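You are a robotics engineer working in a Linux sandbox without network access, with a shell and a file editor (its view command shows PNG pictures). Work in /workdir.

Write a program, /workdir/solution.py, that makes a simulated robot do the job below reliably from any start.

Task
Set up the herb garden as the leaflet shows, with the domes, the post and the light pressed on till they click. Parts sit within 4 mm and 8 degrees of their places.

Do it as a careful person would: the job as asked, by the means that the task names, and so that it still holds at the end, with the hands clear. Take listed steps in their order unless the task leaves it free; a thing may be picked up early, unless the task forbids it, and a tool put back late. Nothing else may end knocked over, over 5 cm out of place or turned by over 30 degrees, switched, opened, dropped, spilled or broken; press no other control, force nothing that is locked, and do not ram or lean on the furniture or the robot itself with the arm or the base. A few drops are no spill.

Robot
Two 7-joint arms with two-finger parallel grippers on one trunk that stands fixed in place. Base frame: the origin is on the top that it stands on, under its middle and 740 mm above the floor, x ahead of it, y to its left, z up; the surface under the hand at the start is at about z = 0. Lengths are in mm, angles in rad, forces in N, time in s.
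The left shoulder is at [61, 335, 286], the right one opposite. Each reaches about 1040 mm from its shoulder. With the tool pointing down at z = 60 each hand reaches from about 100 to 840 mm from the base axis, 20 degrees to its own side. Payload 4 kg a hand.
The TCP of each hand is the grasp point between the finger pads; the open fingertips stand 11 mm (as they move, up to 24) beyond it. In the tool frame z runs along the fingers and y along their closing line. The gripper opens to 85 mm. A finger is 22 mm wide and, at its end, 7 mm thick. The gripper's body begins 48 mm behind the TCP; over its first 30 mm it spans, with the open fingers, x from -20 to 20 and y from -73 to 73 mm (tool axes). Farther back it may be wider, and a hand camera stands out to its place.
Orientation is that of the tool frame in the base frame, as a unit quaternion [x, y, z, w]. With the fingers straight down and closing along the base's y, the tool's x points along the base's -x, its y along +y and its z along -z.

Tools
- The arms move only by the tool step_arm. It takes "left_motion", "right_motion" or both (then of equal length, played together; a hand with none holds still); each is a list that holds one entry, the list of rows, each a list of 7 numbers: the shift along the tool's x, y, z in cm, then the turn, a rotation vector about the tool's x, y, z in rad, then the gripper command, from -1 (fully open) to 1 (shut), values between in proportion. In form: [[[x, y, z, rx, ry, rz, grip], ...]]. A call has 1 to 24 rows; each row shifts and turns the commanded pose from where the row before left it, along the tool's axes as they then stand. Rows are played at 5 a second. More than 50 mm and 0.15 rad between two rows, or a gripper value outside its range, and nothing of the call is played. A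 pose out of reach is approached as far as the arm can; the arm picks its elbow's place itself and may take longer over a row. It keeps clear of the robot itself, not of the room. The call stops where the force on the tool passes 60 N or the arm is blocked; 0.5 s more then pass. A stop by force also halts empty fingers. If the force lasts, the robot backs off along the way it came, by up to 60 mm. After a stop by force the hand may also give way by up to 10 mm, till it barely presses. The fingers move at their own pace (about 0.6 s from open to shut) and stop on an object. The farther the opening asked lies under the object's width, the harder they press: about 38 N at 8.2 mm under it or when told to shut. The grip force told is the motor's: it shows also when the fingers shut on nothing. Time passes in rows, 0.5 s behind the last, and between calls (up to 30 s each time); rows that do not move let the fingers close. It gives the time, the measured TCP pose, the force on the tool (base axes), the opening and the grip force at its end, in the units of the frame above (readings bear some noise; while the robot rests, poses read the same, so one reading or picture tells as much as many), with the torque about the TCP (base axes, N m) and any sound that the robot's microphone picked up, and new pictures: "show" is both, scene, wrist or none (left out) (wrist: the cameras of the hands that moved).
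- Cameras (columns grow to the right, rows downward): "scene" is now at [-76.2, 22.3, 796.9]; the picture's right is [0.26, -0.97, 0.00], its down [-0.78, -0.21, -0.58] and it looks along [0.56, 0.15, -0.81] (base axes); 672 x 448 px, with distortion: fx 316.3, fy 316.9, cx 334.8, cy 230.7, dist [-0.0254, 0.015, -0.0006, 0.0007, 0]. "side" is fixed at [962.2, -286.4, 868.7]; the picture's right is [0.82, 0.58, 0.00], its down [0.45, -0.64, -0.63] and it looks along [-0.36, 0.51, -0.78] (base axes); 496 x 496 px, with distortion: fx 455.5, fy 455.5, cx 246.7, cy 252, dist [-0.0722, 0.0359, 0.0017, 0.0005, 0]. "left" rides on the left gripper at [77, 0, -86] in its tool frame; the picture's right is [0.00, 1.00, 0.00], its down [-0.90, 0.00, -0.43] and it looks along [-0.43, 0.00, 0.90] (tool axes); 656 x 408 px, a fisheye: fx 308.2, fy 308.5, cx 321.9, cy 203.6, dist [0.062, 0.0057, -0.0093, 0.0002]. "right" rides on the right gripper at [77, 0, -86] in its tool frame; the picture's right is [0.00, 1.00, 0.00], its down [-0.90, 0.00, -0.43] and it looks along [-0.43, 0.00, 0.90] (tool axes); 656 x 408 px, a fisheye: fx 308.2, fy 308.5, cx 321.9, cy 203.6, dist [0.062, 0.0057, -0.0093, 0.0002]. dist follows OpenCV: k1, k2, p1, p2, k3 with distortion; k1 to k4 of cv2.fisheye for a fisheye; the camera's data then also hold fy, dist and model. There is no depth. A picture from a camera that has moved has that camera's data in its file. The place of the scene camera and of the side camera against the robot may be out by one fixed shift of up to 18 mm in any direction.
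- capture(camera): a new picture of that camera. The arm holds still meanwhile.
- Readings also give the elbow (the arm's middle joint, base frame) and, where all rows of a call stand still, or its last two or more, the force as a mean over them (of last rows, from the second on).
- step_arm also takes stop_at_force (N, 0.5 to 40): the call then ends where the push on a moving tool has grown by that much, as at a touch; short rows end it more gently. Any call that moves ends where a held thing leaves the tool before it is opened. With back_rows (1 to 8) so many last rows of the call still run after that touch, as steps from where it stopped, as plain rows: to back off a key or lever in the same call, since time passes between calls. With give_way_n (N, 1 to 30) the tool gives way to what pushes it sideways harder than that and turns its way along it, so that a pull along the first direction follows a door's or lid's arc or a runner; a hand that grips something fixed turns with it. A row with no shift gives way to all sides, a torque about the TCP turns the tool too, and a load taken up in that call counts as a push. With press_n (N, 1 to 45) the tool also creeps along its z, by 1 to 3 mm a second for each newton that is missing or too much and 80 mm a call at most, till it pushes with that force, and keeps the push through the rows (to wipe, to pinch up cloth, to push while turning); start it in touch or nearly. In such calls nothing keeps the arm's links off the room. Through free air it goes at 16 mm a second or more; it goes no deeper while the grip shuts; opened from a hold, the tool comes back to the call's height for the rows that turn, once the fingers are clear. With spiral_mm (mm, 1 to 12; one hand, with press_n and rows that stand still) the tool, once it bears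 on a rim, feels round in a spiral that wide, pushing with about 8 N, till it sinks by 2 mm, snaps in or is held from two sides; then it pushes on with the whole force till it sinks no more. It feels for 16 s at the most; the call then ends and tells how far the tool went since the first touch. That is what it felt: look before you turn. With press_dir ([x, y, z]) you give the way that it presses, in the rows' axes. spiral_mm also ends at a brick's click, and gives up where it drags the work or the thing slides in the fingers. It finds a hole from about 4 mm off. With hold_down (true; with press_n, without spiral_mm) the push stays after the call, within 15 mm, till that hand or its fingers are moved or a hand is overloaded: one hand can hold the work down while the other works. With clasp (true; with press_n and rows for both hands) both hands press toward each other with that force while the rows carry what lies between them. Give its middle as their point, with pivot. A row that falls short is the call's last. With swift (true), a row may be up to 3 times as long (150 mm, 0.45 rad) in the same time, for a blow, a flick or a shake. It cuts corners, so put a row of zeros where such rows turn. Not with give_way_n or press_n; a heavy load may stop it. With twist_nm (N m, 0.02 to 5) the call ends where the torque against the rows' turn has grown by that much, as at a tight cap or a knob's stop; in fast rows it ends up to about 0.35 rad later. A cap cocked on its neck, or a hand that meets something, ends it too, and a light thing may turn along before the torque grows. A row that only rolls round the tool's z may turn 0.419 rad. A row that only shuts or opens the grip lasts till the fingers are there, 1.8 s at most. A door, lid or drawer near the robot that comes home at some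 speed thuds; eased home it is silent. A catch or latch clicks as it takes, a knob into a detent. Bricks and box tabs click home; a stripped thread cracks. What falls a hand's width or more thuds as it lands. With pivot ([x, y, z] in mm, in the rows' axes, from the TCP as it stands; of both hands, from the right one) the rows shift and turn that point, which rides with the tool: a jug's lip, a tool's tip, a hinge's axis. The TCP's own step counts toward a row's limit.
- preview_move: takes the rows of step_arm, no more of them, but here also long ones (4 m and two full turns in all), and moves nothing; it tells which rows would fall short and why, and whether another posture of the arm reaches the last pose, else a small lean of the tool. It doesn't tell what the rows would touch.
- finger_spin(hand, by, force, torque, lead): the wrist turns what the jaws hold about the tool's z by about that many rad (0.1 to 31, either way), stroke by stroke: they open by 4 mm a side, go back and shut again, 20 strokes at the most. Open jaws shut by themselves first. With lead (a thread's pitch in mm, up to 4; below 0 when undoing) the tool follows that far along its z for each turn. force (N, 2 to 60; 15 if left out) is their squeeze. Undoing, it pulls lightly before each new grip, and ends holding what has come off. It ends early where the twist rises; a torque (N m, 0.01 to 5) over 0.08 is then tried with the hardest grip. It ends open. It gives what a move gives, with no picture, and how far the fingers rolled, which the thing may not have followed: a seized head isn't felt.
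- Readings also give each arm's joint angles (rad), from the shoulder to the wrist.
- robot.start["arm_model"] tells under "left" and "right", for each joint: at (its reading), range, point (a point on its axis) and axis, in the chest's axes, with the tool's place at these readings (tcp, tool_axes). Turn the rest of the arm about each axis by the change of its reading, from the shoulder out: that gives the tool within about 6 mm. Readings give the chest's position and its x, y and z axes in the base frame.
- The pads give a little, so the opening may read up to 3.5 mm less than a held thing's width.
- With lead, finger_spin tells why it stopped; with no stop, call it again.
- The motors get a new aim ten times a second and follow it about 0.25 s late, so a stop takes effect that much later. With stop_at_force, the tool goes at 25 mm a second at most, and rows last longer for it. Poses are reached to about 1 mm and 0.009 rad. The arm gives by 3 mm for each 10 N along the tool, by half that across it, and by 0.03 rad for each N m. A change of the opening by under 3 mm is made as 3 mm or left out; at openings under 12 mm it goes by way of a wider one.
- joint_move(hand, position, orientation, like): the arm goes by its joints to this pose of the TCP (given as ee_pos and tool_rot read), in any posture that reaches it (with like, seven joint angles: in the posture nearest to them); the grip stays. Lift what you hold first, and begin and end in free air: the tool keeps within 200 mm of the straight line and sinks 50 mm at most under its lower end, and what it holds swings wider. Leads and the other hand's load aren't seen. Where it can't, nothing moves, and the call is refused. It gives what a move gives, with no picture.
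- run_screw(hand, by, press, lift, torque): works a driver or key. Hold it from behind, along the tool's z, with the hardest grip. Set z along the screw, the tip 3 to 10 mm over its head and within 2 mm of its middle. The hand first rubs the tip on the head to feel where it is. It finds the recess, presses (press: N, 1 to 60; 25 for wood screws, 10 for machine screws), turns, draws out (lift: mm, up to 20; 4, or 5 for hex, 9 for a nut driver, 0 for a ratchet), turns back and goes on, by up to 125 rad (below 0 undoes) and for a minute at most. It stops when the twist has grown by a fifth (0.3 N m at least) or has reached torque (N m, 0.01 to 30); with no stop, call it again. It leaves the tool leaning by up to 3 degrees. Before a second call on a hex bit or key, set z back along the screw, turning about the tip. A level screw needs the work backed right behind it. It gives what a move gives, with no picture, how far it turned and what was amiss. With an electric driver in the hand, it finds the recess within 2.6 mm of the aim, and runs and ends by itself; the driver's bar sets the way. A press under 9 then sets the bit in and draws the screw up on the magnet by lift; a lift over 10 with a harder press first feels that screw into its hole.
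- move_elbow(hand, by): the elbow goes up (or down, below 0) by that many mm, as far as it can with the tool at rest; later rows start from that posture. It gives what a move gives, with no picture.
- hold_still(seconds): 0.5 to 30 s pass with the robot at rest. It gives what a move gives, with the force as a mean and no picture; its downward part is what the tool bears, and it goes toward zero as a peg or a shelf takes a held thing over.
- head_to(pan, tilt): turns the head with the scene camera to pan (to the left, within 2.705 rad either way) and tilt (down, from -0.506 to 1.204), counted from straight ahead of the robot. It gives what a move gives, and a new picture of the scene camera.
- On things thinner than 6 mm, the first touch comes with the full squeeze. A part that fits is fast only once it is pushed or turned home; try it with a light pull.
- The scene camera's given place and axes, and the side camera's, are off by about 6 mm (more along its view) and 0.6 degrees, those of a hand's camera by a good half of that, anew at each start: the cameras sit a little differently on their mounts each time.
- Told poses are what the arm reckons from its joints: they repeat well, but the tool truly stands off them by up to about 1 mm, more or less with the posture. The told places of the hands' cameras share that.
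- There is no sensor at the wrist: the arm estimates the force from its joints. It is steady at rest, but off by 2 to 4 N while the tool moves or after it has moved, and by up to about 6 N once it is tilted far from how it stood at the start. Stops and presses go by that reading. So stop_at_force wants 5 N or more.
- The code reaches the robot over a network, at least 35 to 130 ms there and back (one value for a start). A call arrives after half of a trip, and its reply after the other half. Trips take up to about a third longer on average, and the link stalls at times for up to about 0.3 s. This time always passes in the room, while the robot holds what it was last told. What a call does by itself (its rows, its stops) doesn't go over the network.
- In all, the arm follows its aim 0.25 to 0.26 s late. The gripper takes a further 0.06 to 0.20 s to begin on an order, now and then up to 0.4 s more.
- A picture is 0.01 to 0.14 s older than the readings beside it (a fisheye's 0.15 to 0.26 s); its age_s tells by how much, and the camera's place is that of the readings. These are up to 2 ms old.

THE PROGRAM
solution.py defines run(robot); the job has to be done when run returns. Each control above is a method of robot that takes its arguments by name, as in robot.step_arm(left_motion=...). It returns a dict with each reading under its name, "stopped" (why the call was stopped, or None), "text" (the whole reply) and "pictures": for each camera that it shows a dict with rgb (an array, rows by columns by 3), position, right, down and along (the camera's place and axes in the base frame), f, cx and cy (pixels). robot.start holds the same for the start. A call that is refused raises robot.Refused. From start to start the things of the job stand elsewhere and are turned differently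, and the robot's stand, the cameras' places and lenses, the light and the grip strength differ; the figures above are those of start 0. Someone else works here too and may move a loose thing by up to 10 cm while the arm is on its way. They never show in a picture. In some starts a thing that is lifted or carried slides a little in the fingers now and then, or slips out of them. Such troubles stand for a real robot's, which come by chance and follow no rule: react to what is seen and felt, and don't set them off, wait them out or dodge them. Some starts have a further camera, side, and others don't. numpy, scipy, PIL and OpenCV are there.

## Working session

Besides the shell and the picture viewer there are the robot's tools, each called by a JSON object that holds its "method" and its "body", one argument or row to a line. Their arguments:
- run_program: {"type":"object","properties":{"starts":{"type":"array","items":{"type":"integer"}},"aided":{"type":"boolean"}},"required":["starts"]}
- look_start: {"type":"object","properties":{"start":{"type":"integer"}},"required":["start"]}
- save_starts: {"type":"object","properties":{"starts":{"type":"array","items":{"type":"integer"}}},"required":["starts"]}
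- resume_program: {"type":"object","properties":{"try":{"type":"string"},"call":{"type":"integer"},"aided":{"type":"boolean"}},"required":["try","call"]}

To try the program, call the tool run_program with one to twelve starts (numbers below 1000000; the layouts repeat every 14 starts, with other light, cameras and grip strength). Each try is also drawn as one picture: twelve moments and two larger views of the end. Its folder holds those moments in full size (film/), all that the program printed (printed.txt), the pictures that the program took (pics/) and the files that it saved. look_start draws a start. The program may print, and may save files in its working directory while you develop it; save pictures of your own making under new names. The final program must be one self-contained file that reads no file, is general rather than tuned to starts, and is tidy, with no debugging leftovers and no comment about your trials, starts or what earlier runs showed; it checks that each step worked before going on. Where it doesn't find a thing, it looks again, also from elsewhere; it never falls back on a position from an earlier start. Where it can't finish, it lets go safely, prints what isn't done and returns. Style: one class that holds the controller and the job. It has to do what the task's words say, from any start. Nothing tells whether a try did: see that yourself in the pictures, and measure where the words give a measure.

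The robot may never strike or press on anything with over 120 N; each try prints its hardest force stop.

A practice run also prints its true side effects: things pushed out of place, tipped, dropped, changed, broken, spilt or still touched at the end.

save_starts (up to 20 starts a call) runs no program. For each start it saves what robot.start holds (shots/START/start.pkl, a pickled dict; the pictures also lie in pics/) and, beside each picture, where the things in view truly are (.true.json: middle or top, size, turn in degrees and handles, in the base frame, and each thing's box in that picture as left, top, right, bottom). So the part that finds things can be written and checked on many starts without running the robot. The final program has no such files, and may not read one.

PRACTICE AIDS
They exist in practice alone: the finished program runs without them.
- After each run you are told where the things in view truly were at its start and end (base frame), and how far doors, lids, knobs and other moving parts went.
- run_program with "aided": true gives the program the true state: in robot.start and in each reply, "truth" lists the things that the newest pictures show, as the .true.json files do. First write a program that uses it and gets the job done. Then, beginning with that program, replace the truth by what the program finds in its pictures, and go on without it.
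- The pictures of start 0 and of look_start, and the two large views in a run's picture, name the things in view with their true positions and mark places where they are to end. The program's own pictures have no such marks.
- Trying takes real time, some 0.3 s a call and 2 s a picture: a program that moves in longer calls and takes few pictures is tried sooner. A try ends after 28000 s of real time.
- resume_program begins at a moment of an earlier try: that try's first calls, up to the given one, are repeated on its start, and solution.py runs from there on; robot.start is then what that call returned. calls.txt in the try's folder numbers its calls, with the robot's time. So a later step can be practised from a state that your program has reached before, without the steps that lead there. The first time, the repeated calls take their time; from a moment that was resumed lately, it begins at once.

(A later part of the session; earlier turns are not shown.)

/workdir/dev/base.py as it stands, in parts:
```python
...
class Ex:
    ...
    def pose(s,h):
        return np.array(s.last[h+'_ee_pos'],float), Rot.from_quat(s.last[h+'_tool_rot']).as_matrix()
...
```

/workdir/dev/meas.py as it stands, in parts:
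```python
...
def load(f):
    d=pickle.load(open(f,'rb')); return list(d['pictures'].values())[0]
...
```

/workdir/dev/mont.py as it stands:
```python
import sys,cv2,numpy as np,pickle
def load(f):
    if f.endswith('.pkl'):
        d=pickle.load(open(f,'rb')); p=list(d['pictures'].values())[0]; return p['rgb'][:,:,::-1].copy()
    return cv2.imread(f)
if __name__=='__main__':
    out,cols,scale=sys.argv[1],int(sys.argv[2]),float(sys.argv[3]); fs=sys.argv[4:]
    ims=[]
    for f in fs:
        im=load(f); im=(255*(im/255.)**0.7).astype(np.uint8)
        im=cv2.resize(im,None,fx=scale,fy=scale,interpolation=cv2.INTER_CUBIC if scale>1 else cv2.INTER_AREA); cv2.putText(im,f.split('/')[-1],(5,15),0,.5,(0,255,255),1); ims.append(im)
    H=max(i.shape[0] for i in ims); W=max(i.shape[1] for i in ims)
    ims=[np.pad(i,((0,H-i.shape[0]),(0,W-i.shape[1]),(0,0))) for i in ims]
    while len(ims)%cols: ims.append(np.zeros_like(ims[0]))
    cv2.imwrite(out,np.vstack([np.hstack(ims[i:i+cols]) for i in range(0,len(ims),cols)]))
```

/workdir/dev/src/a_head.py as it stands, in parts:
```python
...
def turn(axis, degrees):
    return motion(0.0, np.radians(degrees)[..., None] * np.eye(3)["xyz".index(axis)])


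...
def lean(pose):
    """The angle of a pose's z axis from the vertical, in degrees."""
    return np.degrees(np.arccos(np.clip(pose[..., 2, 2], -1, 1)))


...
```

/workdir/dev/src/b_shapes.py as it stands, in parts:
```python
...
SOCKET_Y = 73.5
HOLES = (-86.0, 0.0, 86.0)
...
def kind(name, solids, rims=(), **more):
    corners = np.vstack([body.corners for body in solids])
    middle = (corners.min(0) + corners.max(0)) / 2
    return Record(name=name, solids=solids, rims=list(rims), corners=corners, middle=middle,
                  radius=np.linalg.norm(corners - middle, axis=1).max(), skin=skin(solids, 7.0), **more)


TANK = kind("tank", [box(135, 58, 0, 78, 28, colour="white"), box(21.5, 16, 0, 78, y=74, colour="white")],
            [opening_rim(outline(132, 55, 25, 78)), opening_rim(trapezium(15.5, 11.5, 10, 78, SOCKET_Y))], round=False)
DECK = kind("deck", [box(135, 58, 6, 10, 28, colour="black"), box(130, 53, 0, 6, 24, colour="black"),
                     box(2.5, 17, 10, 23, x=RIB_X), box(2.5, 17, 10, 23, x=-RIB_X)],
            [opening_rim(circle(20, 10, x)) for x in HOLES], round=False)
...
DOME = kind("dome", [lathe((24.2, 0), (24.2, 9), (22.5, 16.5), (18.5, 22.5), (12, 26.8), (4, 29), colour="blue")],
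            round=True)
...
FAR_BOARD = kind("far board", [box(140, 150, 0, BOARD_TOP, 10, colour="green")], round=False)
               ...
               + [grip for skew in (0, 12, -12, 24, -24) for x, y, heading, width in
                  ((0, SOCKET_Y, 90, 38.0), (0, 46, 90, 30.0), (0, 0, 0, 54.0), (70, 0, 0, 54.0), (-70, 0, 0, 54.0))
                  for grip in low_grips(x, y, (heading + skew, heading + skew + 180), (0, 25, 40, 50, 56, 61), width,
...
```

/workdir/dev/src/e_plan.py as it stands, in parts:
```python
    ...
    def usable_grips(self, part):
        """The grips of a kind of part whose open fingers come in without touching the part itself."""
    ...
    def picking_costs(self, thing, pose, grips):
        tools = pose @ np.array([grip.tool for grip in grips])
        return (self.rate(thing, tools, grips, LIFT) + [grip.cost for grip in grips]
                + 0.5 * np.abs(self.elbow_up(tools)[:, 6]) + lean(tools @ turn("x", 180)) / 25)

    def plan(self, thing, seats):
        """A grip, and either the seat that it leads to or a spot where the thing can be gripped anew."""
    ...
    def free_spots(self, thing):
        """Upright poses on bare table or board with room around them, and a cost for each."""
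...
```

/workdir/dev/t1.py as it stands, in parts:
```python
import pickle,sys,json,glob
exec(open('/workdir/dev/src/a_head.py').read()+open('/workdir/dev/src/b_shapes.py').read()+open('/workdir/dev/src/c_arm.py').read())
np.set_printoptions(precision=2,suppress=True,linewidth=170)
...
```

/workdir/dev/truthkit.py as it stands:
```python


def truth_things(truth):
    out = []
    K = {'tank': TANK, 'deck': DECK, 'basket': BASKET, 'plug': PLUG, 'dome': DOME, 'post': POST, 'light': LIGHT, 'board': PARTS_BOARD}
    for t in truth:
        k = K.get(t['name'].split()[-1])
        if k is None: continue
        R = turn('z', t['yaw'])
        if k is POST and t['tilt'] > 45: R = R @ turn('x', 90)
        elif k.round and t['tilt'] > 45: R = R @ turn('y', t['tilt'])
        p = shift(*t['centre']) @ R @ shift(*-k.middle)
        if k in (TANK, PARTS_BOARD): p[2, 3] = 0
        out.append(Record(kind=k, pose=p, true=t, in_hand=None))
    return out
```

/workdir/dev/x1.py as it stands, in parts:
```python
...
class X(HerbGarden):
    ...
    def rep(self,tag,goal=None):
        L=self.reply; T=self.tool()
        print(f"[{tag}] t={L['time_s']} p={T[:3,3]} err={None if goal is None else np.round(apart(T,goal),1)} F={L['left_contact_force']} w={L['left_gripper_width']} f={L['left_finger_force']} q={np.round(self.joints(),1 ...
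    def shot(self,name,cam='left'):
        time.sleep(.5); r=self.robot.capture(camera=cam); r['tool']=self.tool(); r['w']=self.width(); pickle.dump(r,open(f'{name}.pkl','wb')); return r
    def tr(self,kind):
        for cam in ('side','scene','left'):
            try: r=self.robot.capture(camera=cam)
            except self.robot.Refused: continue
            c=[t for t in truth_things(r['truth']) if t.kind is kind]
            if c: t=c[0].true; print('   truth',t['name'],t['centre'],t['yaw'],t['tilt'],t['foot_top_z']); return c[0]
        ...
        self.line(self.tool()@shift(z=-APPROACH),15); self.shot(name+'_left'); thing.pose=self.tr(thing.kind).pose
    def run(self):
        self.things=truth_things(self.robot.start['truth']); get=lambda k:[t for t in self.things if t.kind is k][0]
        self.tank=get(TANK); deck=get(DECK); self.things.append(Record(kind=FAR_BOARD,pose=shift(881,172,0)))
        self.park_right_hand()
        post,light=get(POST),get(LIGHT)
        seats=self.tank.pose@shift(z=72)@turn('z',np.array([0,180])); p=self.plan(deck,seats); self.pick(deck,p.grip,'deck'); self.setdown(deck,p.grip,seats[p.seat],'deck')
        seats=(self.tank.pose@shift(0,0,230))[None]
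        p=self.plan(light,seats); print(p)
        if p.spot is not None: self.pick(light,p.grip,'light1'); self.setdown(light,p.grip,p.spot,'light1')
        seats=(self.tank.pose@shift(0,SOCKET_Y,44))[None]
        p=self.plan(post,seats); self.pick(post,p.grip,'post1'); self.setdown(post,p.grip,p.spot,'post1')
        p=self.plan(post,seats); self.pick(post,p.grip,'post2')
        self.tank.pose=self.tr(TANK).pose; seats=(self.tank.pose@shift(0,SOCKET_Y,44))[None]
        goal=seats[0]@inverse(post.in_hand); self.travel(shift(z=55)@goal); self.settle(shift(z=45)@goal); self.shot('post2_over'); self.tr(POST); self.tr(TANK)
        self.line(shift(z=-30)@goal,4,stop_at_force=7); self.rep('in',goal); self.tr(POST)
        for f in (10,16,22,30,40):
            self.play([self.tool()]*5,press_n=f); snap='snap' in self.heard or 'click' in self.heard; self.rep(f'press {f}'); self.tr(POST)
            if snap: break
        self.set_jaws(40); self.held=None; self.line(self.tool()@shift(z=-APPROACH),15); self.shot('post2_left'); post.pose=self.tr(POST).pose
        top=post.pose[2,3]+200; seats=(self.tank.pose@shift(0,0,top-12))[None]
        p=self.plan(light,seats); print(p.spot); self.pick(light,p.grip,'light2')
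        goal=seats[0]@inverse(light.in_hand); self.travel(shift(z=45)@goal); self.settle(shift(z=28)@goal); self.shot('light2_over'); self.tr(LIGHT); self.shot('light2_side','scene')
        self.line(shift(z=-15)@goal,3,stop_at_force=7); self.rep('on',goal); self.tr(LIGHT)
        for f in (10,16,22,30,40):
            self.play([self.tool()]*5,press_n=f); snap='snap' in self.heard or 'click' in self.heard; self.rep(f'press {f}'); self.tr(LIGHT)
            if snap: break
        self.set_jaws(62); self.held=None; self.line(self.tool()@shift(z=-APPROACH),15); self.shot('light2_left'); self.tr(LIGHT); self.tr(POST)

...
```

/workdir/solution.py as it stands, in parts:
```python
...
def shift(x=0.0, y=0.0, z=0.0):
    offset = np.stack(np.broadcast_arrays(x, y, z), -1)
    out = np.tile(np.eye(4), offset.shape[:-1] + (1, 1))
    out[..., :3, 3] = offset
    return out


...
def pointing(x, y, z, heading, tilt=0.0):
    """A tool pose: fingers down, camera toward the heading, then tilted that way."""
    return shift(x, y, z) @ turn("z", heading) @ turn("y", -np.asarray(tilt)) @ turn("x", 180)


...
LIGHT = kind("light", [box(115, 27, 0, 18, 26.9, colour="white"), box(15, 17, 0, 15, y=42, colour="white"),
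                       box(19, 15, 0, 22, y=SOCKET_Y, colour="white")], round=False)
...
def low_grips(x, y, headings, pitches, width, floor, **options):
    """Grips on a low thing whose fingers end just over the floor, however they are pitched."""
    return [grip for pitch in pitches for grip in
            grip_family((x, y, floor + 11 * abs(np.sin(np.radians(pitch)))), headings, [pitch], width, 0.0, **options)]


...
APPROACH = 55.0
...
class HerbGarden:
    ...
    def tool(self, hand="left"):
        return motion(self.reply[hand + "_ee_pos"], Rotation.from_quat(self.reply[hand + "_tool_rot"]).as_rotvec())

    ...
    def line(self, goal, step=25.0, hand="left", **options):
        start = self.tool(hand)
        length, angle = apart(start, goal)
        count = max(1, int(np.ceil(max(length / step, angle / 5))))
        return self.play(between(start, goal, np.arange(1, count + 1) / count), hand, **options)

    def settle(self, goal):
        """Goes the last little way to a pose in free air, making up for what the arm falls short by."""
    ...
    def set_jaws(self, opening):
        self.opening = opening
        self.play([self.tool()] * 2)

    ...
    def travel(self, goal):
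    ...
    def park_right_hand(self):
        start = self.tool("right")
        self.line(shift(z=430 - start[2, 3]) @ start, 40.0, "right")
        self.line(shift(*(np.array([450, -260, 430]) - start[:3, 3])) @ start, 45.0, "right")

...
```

View /workdir/v/a.png

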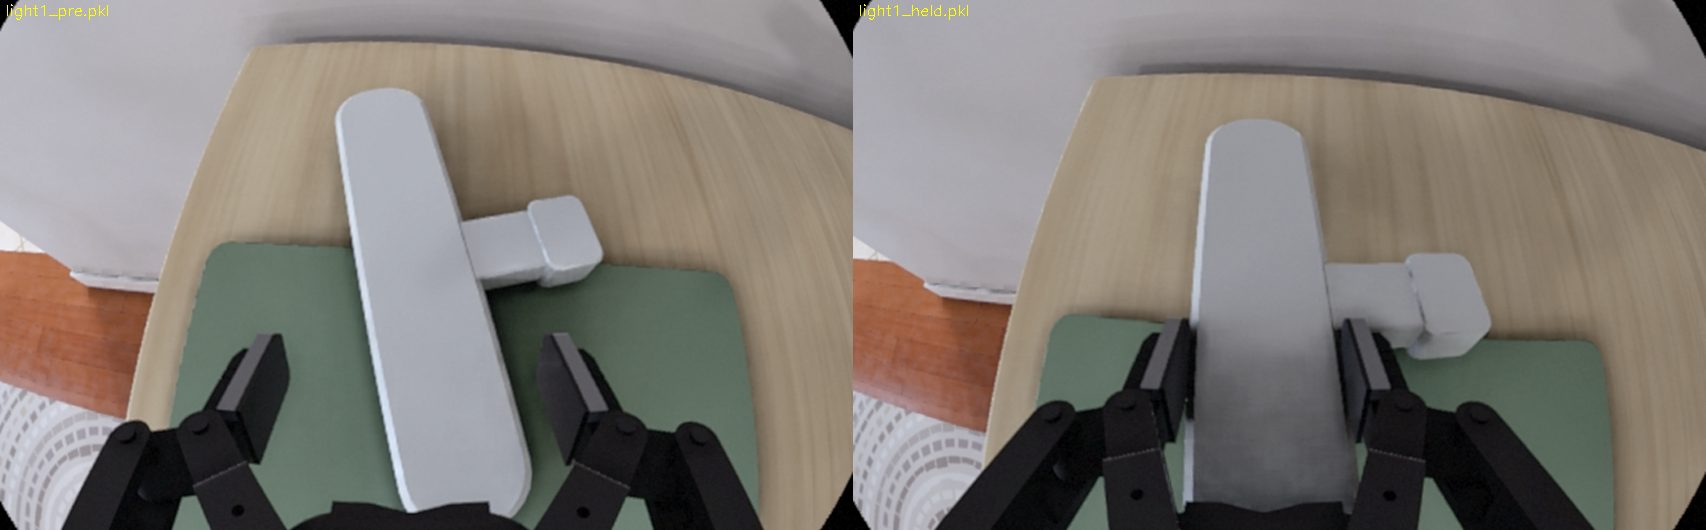

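View /workdir/runs/011_start8/film.png

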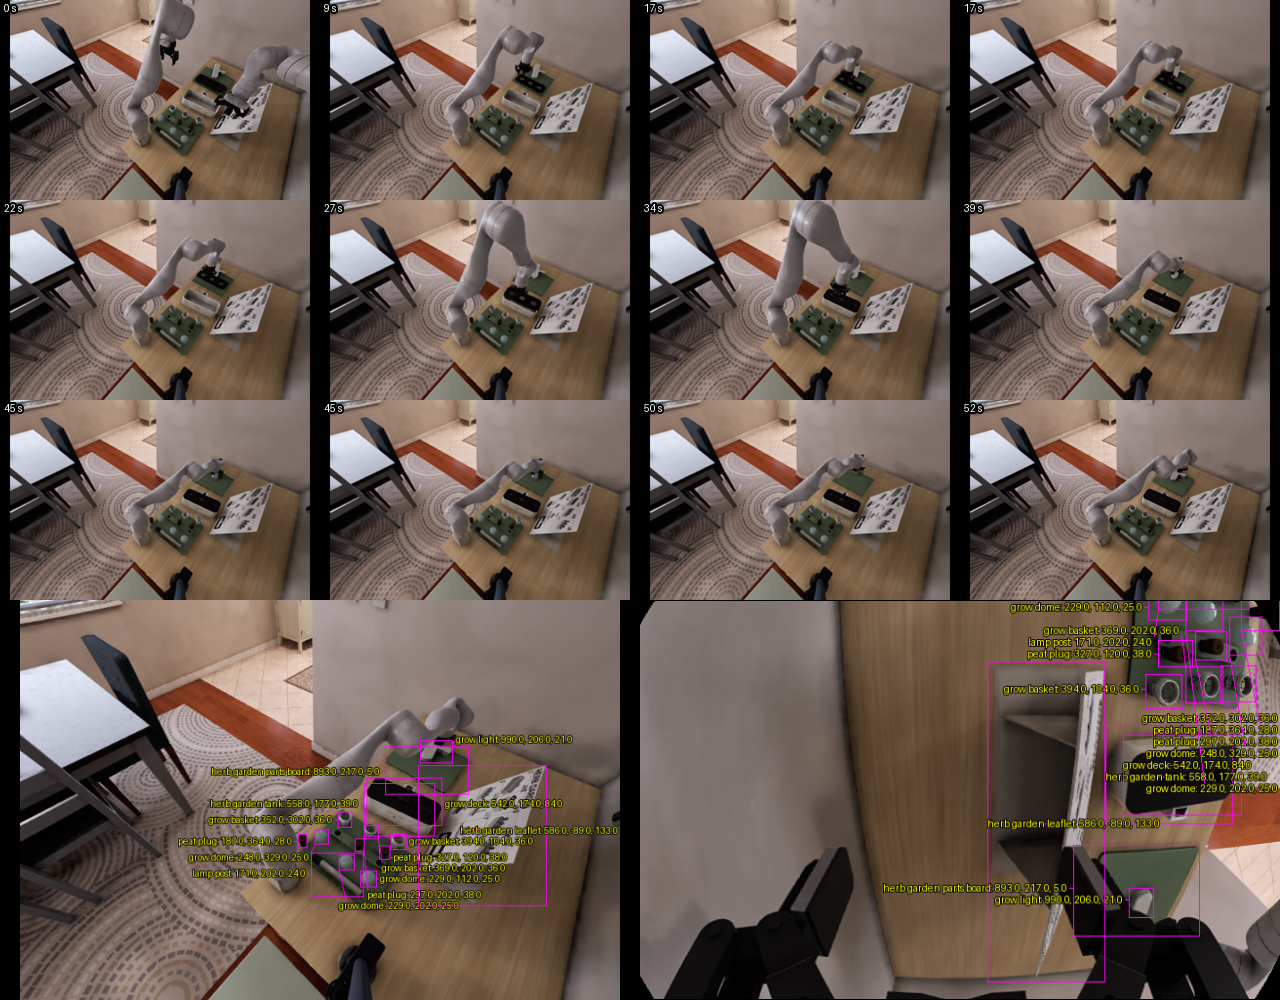

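```bash
cd /workdir && python3 dev/mont.py v/a.png 3 0.9 runs/005_start0/{light0,light1,light2,grip0,grip1,post1}.pkl; cat dev/e3.py | head -50
```

```text
def pick(e,p,R,w0,w1,up=90):
    p=np.array(p,float)
    jm(e,'left',[p[0],p[1],200],R)
    e.move('left',p+[0,0,50],R,G(w0)); e.move('left',p,R,step=20); e.move('left',p,R)
    e.move('left',p,R,G(w1)); e.move('left',p,R)
    e.move('left',p+[0,0,up+60],R,step=25)
def put(e,p,R,w0):
    p=np.array(p,float)
    jm(e,'left',[p[0],p[1],200],R)
    e.move('left',p+[0,0,20],R); e.move('left',p+[0,0,.5],R,step=8); e.move('left',p+[0,0,.5],R,G(w0));e.move('left',p+[0,0,.5],R)
    e.move('left',p+[0,0,150],R)
def show(e,name,poses):
    for i,(p,R) in enumerate(poses):
        jm(e,'left',p,R); e.move('left',p,R)
        r=e.snap('right',f'{name}{i}'); pickle.dump(e.last,open(f'{name}{i}_L.pk','wb'))
    e.snap('left',f'{name}_own')
def run(robot):
    e=Ex(robot)
    S=np.array([400,220,330.])
    p,R=e.look('right',np.array([372,80,330.]),S,[-1,0.2,0])
    print(p,R)
    e.move('right',[330,-50,400])
    jm(e,'right',p,R,seed=[-.8,.4,0,1.5,0,.5,0])
    v=unit([.2,.98,0]); side=np.cross(v,[0,0,1])
    show(e,'grip',[(S+[0,120,-50],down(180)),(S+[0,120,-50],down(270))])
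    D=down(180)
    up=tilt(D,side,-55)
    pick(e,[357,200,10+52+tip(42)-8],D,70,0)
    show(e,'basket',[(S+[0,0,40],D)])
    put(e,[357,200,10+52+tip(42)-8],D,70)
    pick(e,[284,111,66+tip(27)-12],D,50,0)
    show(e,'plug',[(S+[0,0,40],D)])
    put(e,[284,111,66+tip(27)-12],D,50)
    pick(e,[216,111,13+tip(48)],D,70,0)
    show(e,'dome',[(S+[0,0,10],D),(S+[0,0,20],up)])
    put(e,[216,111,13+tip(48)],D,70)
    R=down(179)
    pick(e,[743.7,197+38,21+tip(5)],R,30,0)
    show(e,'deck',[(S+[0,70,30],down(270)),(S+[0,70,90],down(270))])
    put(e,[743.7,197+38,21+tip(5)],R,30)
    R=tilt(down(184),[-0.07,1,0],-45)
    P=np.array([885,160,29.])
    pick(e,P,R,75,0)
    show(e,'light',[(S+[-50,30,50],tilt(down(184),[-0.07,1,0],-45)),(S+[-50,30,90],tilt(down(184),[-0.07,1,0],-45)),(S+[-50,30,30],tilt(tilt(down(184),[-0.07,1,0],-45),[1,0,0],-60))])
    put(e,P,R,75)
    R=tilt(down(270),[1,0,0],45)
    pick(e,[159,125,26],R,55,0)
    U=tilt(down(270),[1,0,0],-45)
    show(e,'post',[(S+[0,30,90],tilt(U,[0,0,1],-90)),(S+[0,30,90],tilt(U,[0,0,1],30)),(S+[0,140,30],tilt(R,[0,0,1],170))])
    put(e,[159,125,26],R,55)
```

View /workdir/v/a.png

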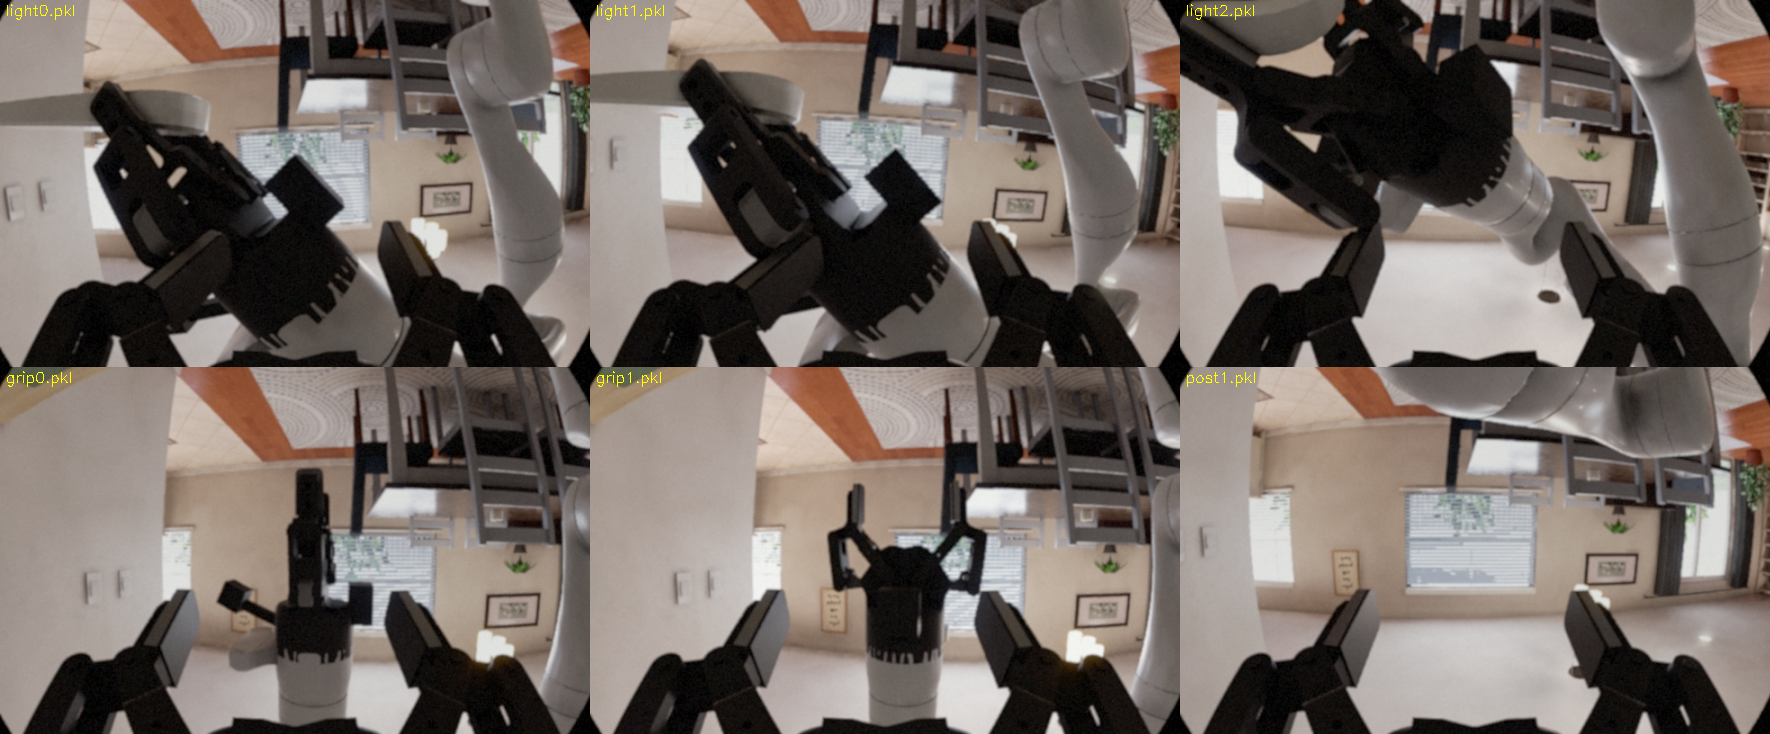

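```bash
cd /workdir && python3 - <<'E'
s=open('/workdir/dev/x1.py').read()
i=s.index("    def run(self):"); j=s.index("def run(robot):")
open('/workdir/dev/xbase.py','w').write(s[:i])
open('/workdir/dev/xtail.py','w').write(s[j:])
E
cat > dev/x2.py <<'E'
    def run(self):
        self.things=truth_things(self.robot.start['truth']); get=lambda k:[t for t in self.things if t.kind is k][0]
        self.park_right_hand(); light=get(LIGHT)
        for n,(x,skew,pitch,floor,play) in enumerate([(0,0,50,2.5,14),(0,0,50,0.5,26),(-70,0,50,1,14),(-70,12,50,0.5,22),(0,12,50,0.5,22),(-70,0,60,1,14),(-70,-24,50,0.5,31)]):
            light.pose=self.tr(LIGHT).pose; sg=1 if light.pose[0,0]>0 else -1
            grip=low_grips(sg*x,0,[(0 if sg>0 else 180)+skew],[pitch],54.0,floor,squeeze=54,play=play)[0]; print('----',x,skew,pitch,floor,play)
            goal=light.pose@grip.tool; self.opening=grip.wide
            self.travel(goal@shift(z=-APPROACH)); self.line(goal,10); self.settle(goal); self.rep('at',goal)
            self.set_jaws(grip.shut); self.rep('shut'); at=self.tool(); self.line(shift(z=40)@at,12); self.rep('lift'); self.tr(LIGHT); self.shot(f'h{n}')
            self.line(shift(x=-8,z=1)@at,10); self.set_jaws(75); self.line(self.tool()@shift(z=-APPROACH),20)
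            if n==0:
                for k,T in enumerate([pointing(900,330,60,-40,60),pointing(900,110,60,40,60),pointing(940,220,100,0,45)]): self.travel(T); self.shot(f'v{k}')
E
cat dev/src/{a_head,b_shapes,c_arm,e_plan}.py dev/truthkit.py dev/{xbase,x2,xtail}.py > solution.py
```

```text
(no output)
```

{"method": "run_program", "body": {
  "starts": [8],
  "aided": true
}}

```text
start 8: the program ran to its end; ended at 33 s after 19 calls; force stops 0; side effects: none; picture: runs/012_start8/film.png
truly, at the start (base frame, mm): herb garden tank middle [558.0, 177.0, 39.0], turned -83.0 degrees; grow deck middle [821.0, 218.0, 22.0], turned -91.0 degrees; grow basket middle [352.0, 302.0, 36.0], turned 71.0 degrees; peat plug middle [187.0, 364.0, 28.0], turned -5.0 degrees; grow basket middle [369.0, 202.0, 36.0], turned -180.0 degrees; peat plug middle [297.0, 202.0, 38.0], turned -180.0 degrees; grow basket middle [394.0, 104.0, 36.0], turned -120.0 degrees; peat plug middle [327.0, 120.0, 38.0], turned 179.0 degrees; grow dome middle [248.0, 329.0, 25.0], turned 20.0 degrees; grow dome middle [229.0, 202.0, 25.0], turned -180.0 degrees; grow dome middle [229.0, 112.0, 25.0], turned -180.0 degrees; lamp post middle [171.0, 202.0, 24.0], turned 0.0 degrees; grow light middle [1027.0, 222.0, 21.0], turned -165.0 degrees; herb garden leaflet middle [586.0, -89.0, 133.0], turned -178.0 degrees; herb garden parts board middle [275.0, 202.0, 12.0], turned -180.0 degrees
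truly, at the end (base frame, mm): herb garden tank middle [558.0, 177.0, 39.0], turned -83.0 degrees; grow deck middle [821.0, 218.0, 22.0], turned -91.0 degrees; grow basket middle [352.0, 302.0, 36.0], turned 71.0 degrees; peat plug middle [187.0, 364.0, 28.0], turned -5.0 degrees; grow basket middle [369.0, 202.0, 36.0], turned -180.0 degrees; peat plug middle [297.0, 202.0, 38.0], turned -180.0 degrees; grow basket middle [394.0, 104.0, 36.0], turned -120.0 degrees; peat plug middle [327.0, 120.0, 38.0], turned 179.0 degrees; grow dome middle [248.0, 329.0, 25.0], turned 20.0 degrees; grow dome middle [229.0, 202.0, 25.0], turned -180.0 degrees; grow dome middle [229.0, 112.0, 25.0], turned -180.0 degrees; lamp post middle [171.0, 202.0, 24.0], turned 0.0 degrees; grow light middle [1040.0, 230.0, 20.0], turned -163.0 degrees; herb garden parts board middle [893.0, 217.0, 5.0], turned 179.0 degrees; herb garden leaflet middle [586.0, -89.0, 133.0], turned -178.0 degrees
   truth grow light [1027.0, 222.0, 21.0] -165.0 0 [10.0, 32.0]
---- 0 0 50 2.5 14
[at] t=15.0 p=[1003.8  248.    33.7] err=[0.6 0.1] F=[-2.6, 1.5, -0.2] w=68.5 f=0.1 q=[ 0.2  1.5  0.2  0.2  0.3  0.6 -0.8] stop=None 
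[shut] t=16.4 p=[1004.1  248.1   34.7] err=None F=[-3.5, 0.6, 0.4] w=53.1 f=31.6 q=[ 0.2  1.5  0.2  0.2  0.3  0.6 -0.8] stop=None 
[lift] t=18.7 p=[1004.9  247.8   78.6] err=None F=[-0.8, 2.4, -1.0] w=53.1 f=30.9 q=[ 0.2  1.5  0.2  0.2  0.3  0.7 -0.7] stop=None 
   truth grow light [1048.0, 229.0, 65.0] -163.0 5 [44.0, 86.0]
SETBACK a pose is out of reach
```

```bash
cd /workdir && cat runs/012_start8/calls.txt | tr '\n' ';'; python3 - <<'E'
import cv2,glob,numpy as np,pickle
fs=sorted(glob.glob('/workdir/runs/012_start8/film/*.png')); print(fs)
ims=[cv2.imread(f) for f in fs]; print(ims[0].shape)
h,w=ims[0].shape[:2]
c=[cv2.resize(i[int(h*.2):int(h*.5),int(w*.55):int(w*.85)],(450,300),interpolation=cv2.INTER_CUBIC) for i in ims]
p=pickle.load(open('/workdir/runs/012_start8/h0.pkl','rb'))['pictures']['left']['rgb'][:,:,::-1]
top=np.vstack([np.hstack(c[i:i+4]) for i in (0,4)]); p=np.pad(p,((0,0),(0,1800-656),(0,0)))
cv2.imwrite('/workdir/v/a.png',np.vstack([top,p]))
E
```

```text
1 1.4 s step_arm;2 4.1 s step_arm;3 4.2 s capture;4 9.3 s step_arm;5 10.6 s step_arm;6 12.4 s step_arm;7 13.2 s step_arm;8 14.0 s step_arm;9 15.0 s step_arm;10 16.4 s step_arm;11 18.7 s step_arm;12 18.8 s capture;13 19.4 s capture;14 21.9 s step_arm;15 23.9 s step_arm;16 25.2 s step_arm;17 31.1 s step_arm;18 32.9 s step_arm;19 33.4 s capture;['/workdir/runs/012_start8/film/00_0s.png', '/workdir/runs/012_start8/film/01_0s.png', '/workdir/runs/012_start8/film/02_9s.png', '/workdir/runs/012_start8/film/03_9s.png', '/workdir/runs/012_start8/film/04_15s.png', '/workdir/runs/012_start8/film/05_15s.png', '/workdir/runs/012_start8/film/06_22s.png', '/workdir/runs/012_start8/film/07_22s.png', '/workdir/runs/012_start8/film/08_31s.png', '/workdir/runs/012_start8/film/09_31s.png', '/workdir/runs/012_start8/film/10_33s.png',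 '/workdir/runs/012_start8/film/11_33s.png']
(400, 640, 3)
```

View /workdir/v/a.png

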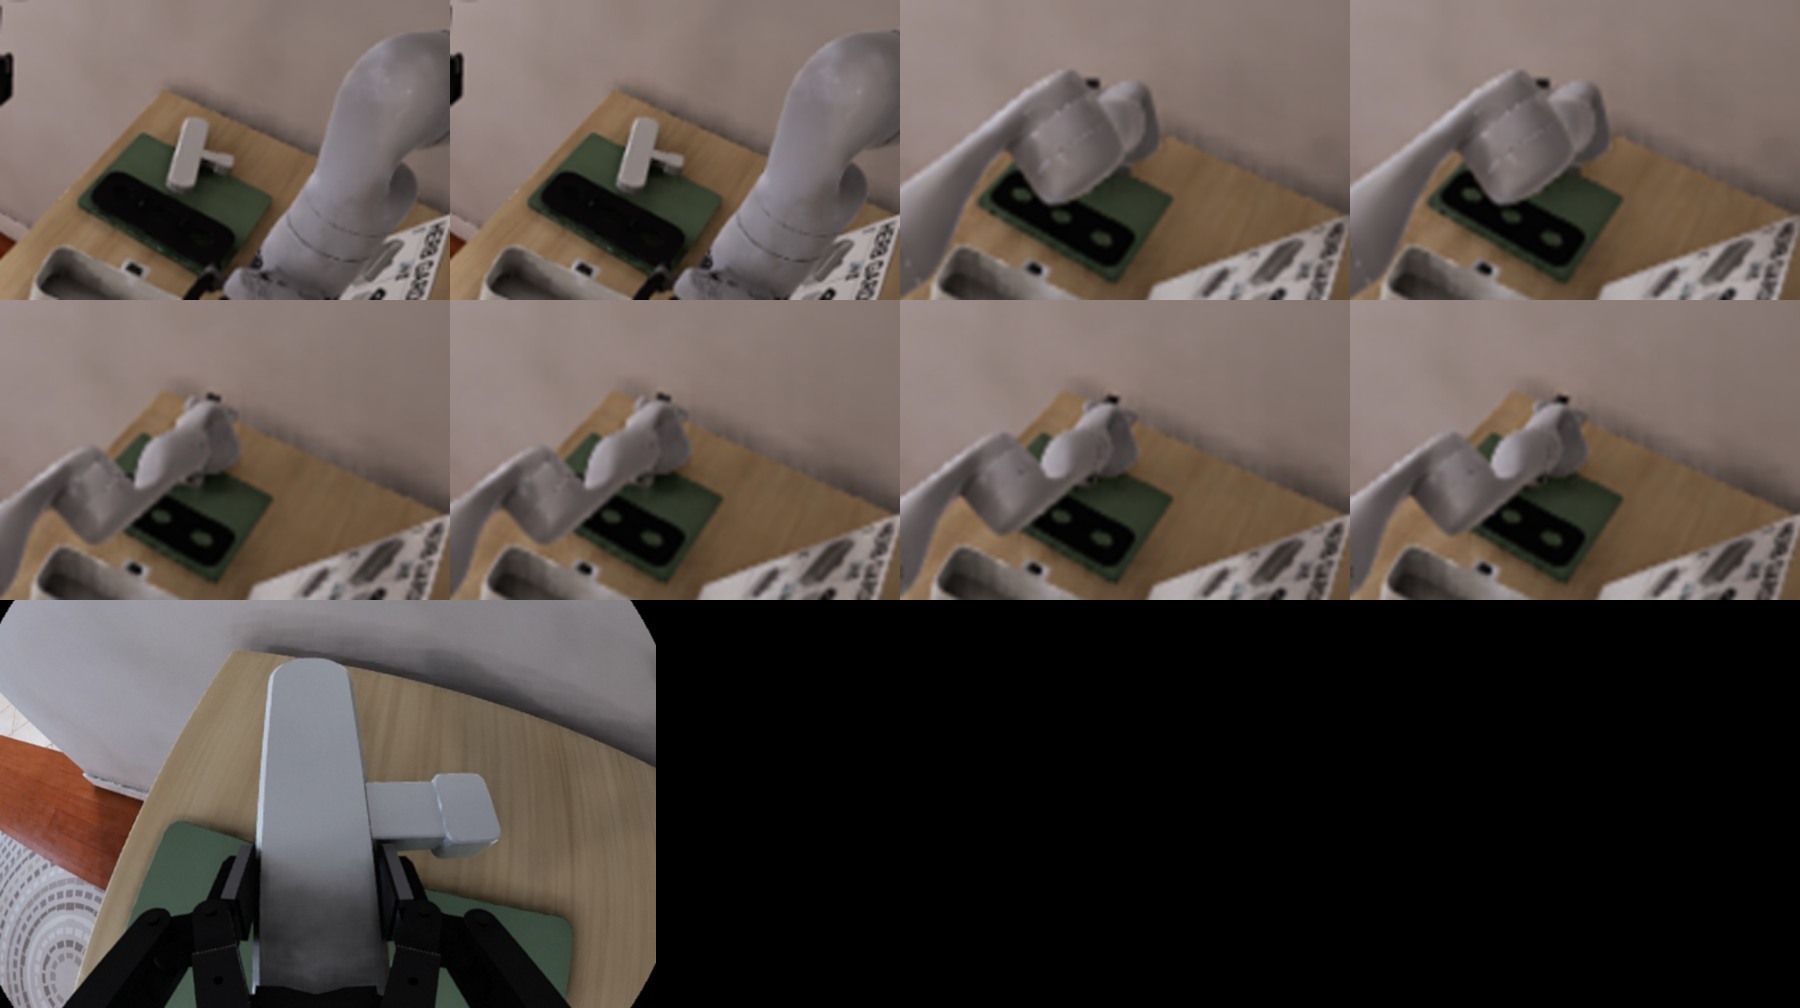

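```bash
cd /workdir && python3 - <<'E'
s=open('/workdir/dev/src/b_shapes.py').read()
s=s.replace("((0, SOCKET_Y, 90, 38.0), (0, 46, 90, 30.0), (0, 0, 0, 54.0), (70, 0, 0, 54.0), (-70, 0, 0, 54.0))",
"((0, SOCKET_Y, 90, 38.0), (0, 46, 90, 30.0), (42, 0, 0, 54.0), (-42, 0, 0, 54.0),\n                   (70, 0, 0, 54.0), (-70, 0, 0, 54.0))")
open('/workdir/dev/src/b_shapes.py','w').write(s)
s=open('/workdir/dev/x1.py').read().replace("shift(881,172,0)","shift(893,217,0)")
open('/workdir/dev/x1.py','w').write(s)
E
cat dev/src/{a_head,b_shapes,c_arm,e_plan}.py dev/truthkit.py dev/x1.py > solution.py
```

```text
(no output)
```

{"method": "run_program", "body": {
  "starts": [8],
  "aided": true
}}

```text
start 8: the program ran to its end; ended at 33 s after 26 calls; force stops 0; side effects: none; picture: runs/013_start8/film.png
truly, at the start (base frame, mm): herb garden tank middle [558.0, 177.0, 39.0], turned -83.0 degrees; grow deck middle [821.0, 218.0, 22.0], turned -91.0 degrees; grow basket middle [352.0, 302.0, 36.0], turned 71.0 degrees; peat plug middle [187.0, 364.0, 28.0], turned -5.0 degrees; grow basket middle [369.0, 202.0, 36.0], turned -180.0 degrees; peat plug middle [297.0, 202.0, 38.0], turned -180.0 degrees; grow basket middle [394.0, 104.0, 36.0], turned -120.0 degrees; peat plug middle [327.0, 120.0, 38.0], turned 179.0 degrees; grow dome middle [248.0, 329.0, 25.0], turned 20.0 degrees; grow dome middle [229.0, 202.0, 25.0], turned -180.0 degrees; grow dome middle [229.0, 112.0, 25.0], turned -180.0 degrees; lamp post middle [171.0, 202.0, 24.0], turned 0.0 degrees; grow light middle [1027.0, 222.0, 21.0], turned -165.0 degrees; herb garden leaflet middle [586.0, -89.0, 133.0], turned -178.0 degrees; herb garden parts board middle [275.0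, 202.0, 12.0], turned -180.0 degrees
truly, at the end (base frame, mm): herb garden tank middle [558.0, 177.0, 39.0], turned -83.0 degrees; grow deck middle [542.0, 175.0, 84.0], turned -83.0 degrees; grow basket middle [352.0, 302.0, 36.0], turned 71.0 degrees; peat plug middle [187.0, 364.0, 28.0], turned -5.0 degrees; grow basket middle [369.0, 202.0, 36.0], turned -180.0 degrees; peat plug middle [297.0, 202.0, 38.0], turned -180.0 degrees; grow basket middle [394.0, 104.0, 36.0], turned -120.0 degrees; peat plug middle [327.0, 120.0, 38.0], turned 179.0 degrees; grow dome middle [248.0, 329.0, 25.0], turned 20.0 degrees; grow dome middle [229.0, 202.0, 25.0], turned -180.0 degrees; grow dome middle [229.0, 112.0, 25.0], turned -180.0 degrees; lamp post middle [171.0, 202.0, 24.0], turned 0.0 degrees; grow light middle [1027.0, 222.0, 21.0], turned -165.0 degrees; herb garden parts board middle [275.0, 202.0, 12.0], turned -180.0 degrees; herb garden leaflet middle [586.0, -89.0, 133.0], turned -178.0 degrees; herb garden parts board middle [893.0, 217.0, 5.0], turned 179.0 degrees
[pre] t=10.1 p=[799.2 261.7 103.9] err=[1.5 0.6] F=[-3.3, 0.6, 1.2] w=31.3 f=0.1 q=[ 0.1  1.   0.   0.9  0.   1.  -0.1] stop=None 
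[at] t=15.8 p=[814.8 261.4  49.5] err=[0.3 0.5] F=[-2.4, -1.6, 0.6] w=31.3 f=0.1 q=[ 0.1  1.1  0.   0.8  0.   0.9 -0.1] stop=None 
[at] t=18.2 p=[815.2 261.5  49.6] err=[0.5 0.5] F=[-1.9, -0.9, 0.3] w=31.3 f=0.1 q=[ 0.1  1.1  0.   0.8  0.   0.9 -0.1] stop=None 
[shut] t=19.6 p=[814.5 260.3  50. ] err=None F=[-1.6, -0.2, 0.2] w=4.8 f=33.1 q=[ 0.1  1.1  0.   0.8  0.   0.9 -0.1] stop=None 
[lift] t=20.8 p=[815.  261.5  93.5] err=None F=[-0.9, 0.5, -2.2] w=4.8 f=34.2 q=[ 0.1  1.1  0.   0.8  0.   1.  -0.1] stop=None 
[over] t=27.0 p=[530.6 216.2 131.3] err=None F=[-2.0, 0.0, -1.9] w=4.8 f=33.4 q=[ 0.4  0.5  0.2  1.9  0.1  0.5 -0.5] stop=None 
   truth grow deck [543.0, 175.0, 103.0] -82.0 1 [90.0, 116.0]
[down] t=29.9 p=[529.5 215.8 113.3] err=[1.8 0.3] F=[-1.2, -0.8, -1.3] w=4.8 f=34.0 q=[ 0.4  0.5  0.2  2.   0.1  0.4 -0.5] stop=stopped in row 8 (left hand): the force on the tool changed  
[open] t=31.1 p=[529.6 216.1 114.4] err=None F=[-0.7, 0.0, -0.3] w=18.9 f=0.2 q=[ 0.4  0.5  0.2  2.   0.1  0.4 -0.5] stop=None 
   truth grow deck [542.0, 175.0, 84.0] -83.0 0 [72.0, 95.0]
SETBACK no spot to set the light down
```

```bash
cd /workdir && cat > dev/t3.py <<'E'
import pickle,sys,json,glob
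exec(''.join(open('/workdir/dev/'+f).read() for f in ['src/a_head.py','src/b_shapes.py','src/c_arm.py','src/e_plan.py','truthkit.py','xbase.py']))
def desc(T): 
    z=T[:3,2]; return f"({T[0,3]:.0f},{T[1,3]:.0f},{T[2,3]:.0f}) cam {np.degrees(np.arctan2(T[1,0],T[0,0])):.0f} tilt {lean(T@turn('x',180)):.0f}{'^' if T[2,0]>0.01 else 'v' if T[2,0]<-.01 else ''}"
for s in map(int,sys.argv[1:]):
    st=pickle.load(open(f'/workdir/shots/{s}/start.pkl','rb')); T={}
    for f in glob.glob(f'/workdir/shots/{s}/pics/*.true.json'):
        j=json.load(open(f))
        for t in (j if isinstance(j,list) else j['things']): T[(t['name'],tuple(t['centre']))]=t
    g=X(Record(start=st)); g.things=[t for t in truth_things(T.values()) if not t.kind.round]; get=lambda k:[t for t in g.things if t.kind is k][0]
    g.tank=get(TANK); deck=get(DECK); g.things.append(Record(kind=FAR_BOARD,pose=shift(deck.pose[0,3]+72,deck.pose[1,3],0))); deck.pose=g.tank.pose@shift(z=72)
    for x in HOLES: g.things.append(Record(kind=DOME,pose=g.tank.pose@shift(x,0,86)))
    L=get(LIGHT); L.pose[2,3]=10; gr=g.usable_grips(LIGHT); c=g.picking_costs(L,L.pose,gr); sp,_=g.free_spots(L)
    print('--',s,len(gr),len(sp),'takes',[(round(c[i]),gr[i].width,desc(L.pose@gr[i].tool)) for i in np.argsort(c)[:2]])
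    seats=(g.tank.pose@shift(0,0,230))[None]; t0=time.time()
    try:
        p=g.plan(L,seats); print('  ',p.cost,desc(L.pose@p.grip.tool),'->',None if p.spot is None else desc(p.spot@p.grip.tool),round(time.time()-t0,1))
        if p.spot is not None: L.pose=p.spot; p=g.plan(L,seats); print('  ',p.cost,desc(L.pose@p.grip.tool),'->',desc(seats[0]@p.grip.tool))
    except Setback as e: print('  FAIL',e)
E
python3 dev/t3.py 0 1 2 3 4 5 6 7 8 9 10 11 12 13
```

```text
-- 0 275 76 takes [(7, 54.0, '(882,162,36) cam 4 tilt 25^'), (7, 54.0, '(905,163,35) cam 4 tilt 40^')]
   13.173370427518986 (882,162,36) cam 4 tilt 25^ -> (740,201,36) cam -40 tilt 25^ 0.6
   8.742477950107931 (840,197,40) cam 50 tilt 30^ -> (598,227,260) cam 3 tilt 30^
-- 1 275 13 takes [(4, 38.0, '(914,183,40) cam -8 tilt 30^'), (7, 30.0, '(937,179,38) cam -8 tilt 40^')]
   4.3271654279997005 (914,183,40) cam -8 tilt 30^ -> None 0.1
-- 2 275 3 takes [(8, 38.0, '(940,162,37) cam 10 tilt 40^'), (9, 30.0, '(964,166,36) cam 10 tilt 50^')]
  FAIL no spot to set the light down
-- 3 275 10 takes [(10, 54.0, '(975,123,33) cam 8 tilt 56^'), (10, 54.0, '(976,124,34) cam 8 tilt 50^')]
   17.35212195561568 (975,123,33) cam 8 tilt 56^ -> (790,238,33) cam -80 tilt 56^ 0.4
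   4.615984970900992 (865,191,40) cam 10 tilt 20^ -> (573,282,260) cam 91 tilt 20^
-- 4 275 3 takes [(15, 38.0, '(1008,166,36) cam -2 tilt 50^'), (16, 38.0, '(1006,166,35) cam -2 tilt 56^')]
  FAIL no spot to set the light down
-- 5 275 94 takes [(4, 38.0, '(916,183,40) cam -4 tilt 30^'), (5, 30.0, '(890,185,39) cam -4 tilt 25^')]
   4.087445560557324 (916,183,40) cam -4 tilt 30^ -> None 0.1
-- 6 275 16 takes [(18, 38.0, '(1012,153,35) cam 4 tilt 56^'), (19, 54.0, '(930,215,33) cam -50 tilt 56^')]
   23.128343508183697 (1012,153,35) cam 4 tilt 56^ -> (853,223,35) cam -2 tilt 56^ 0.5
   2.995396965850803 (865,221,40) cam 10 tilt 20^ -> (635,173,260) cam 10 tilt 20^
-- 7 275 4 takes [(15, 54.0, '(974,287,33) cam -36 tilt 56^'), (16, 54.0, '(973,287,32) cam -36 tilt 61^')]
  FAIL no spot to set the light down
-- 8 275 4 takes [(9, 54.0, '(939,230,35) cam 15 tilt 40^'), (9, 54.0, '(963,237,34) cam 15 tilt 50^')]
  FAIL no spot to set the light down
-- 9 275 12 takes [(15, 38.0, '(1036,236,35) cam -9 tilt 56^'), (20, 38.0, '(1035,232,33) cam 3 tilt 61^')]
   20.511840988154628 (1036,236,35) cam -9 tilt 56^ -> (853,201,35) cam -10 tilt 56^ 0.5
   2.9976166228173877 (865,199,40) cam -10 tilt 20^ -> (612,252,260) cam 35 tilt 20^
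-- 10 275 78 takes [(6, 54.0, '(881,271,36) cam -26 tilt 25^'), (7, 54.0, '(856,283,36) cam -26 tilt 25^')]
   11.395244353459734 (881,271,36) cam -26 tilt 25^ -> (782,193,36) cam 20 tilt 25^ 0.6
   3.384482164925588 (802,287,40) cam -70 tilt 20^ -> (461,233,260) cam -0 tilt 20^
-- 11 275 13 takes [(7, 54.0, '(955,181,35) cam -28 tilt 40^'), (9, 54.0, '(930,194,35) cam -28 tilt 40^')]
  FAIL no spot to set the light down
-- 12 275 12 takes [(9, 54.0, '(964,229,35) cam 12 tilt 40^'), (9, 54.0, '(936,223,35) cam 12 tilt 40^')]
   18.878711819346137 (963,231,35) cam -0 tilt 40^ -> (800,134,35) cam 48 tilt 40^ 0.4
   4.7938951051720196 (884,149,40) cam -30 tilt 30^ -> (575,126,260) cam -90 tilt 30^
-- 13 275 2 takes [(18, 38.0, '(1031,201,35) cam 1 tilt 56^'), (19, 38.0, '(1031,206,33) cam -11 tilt 61^')]
  FAIL no spot to set the light down
```

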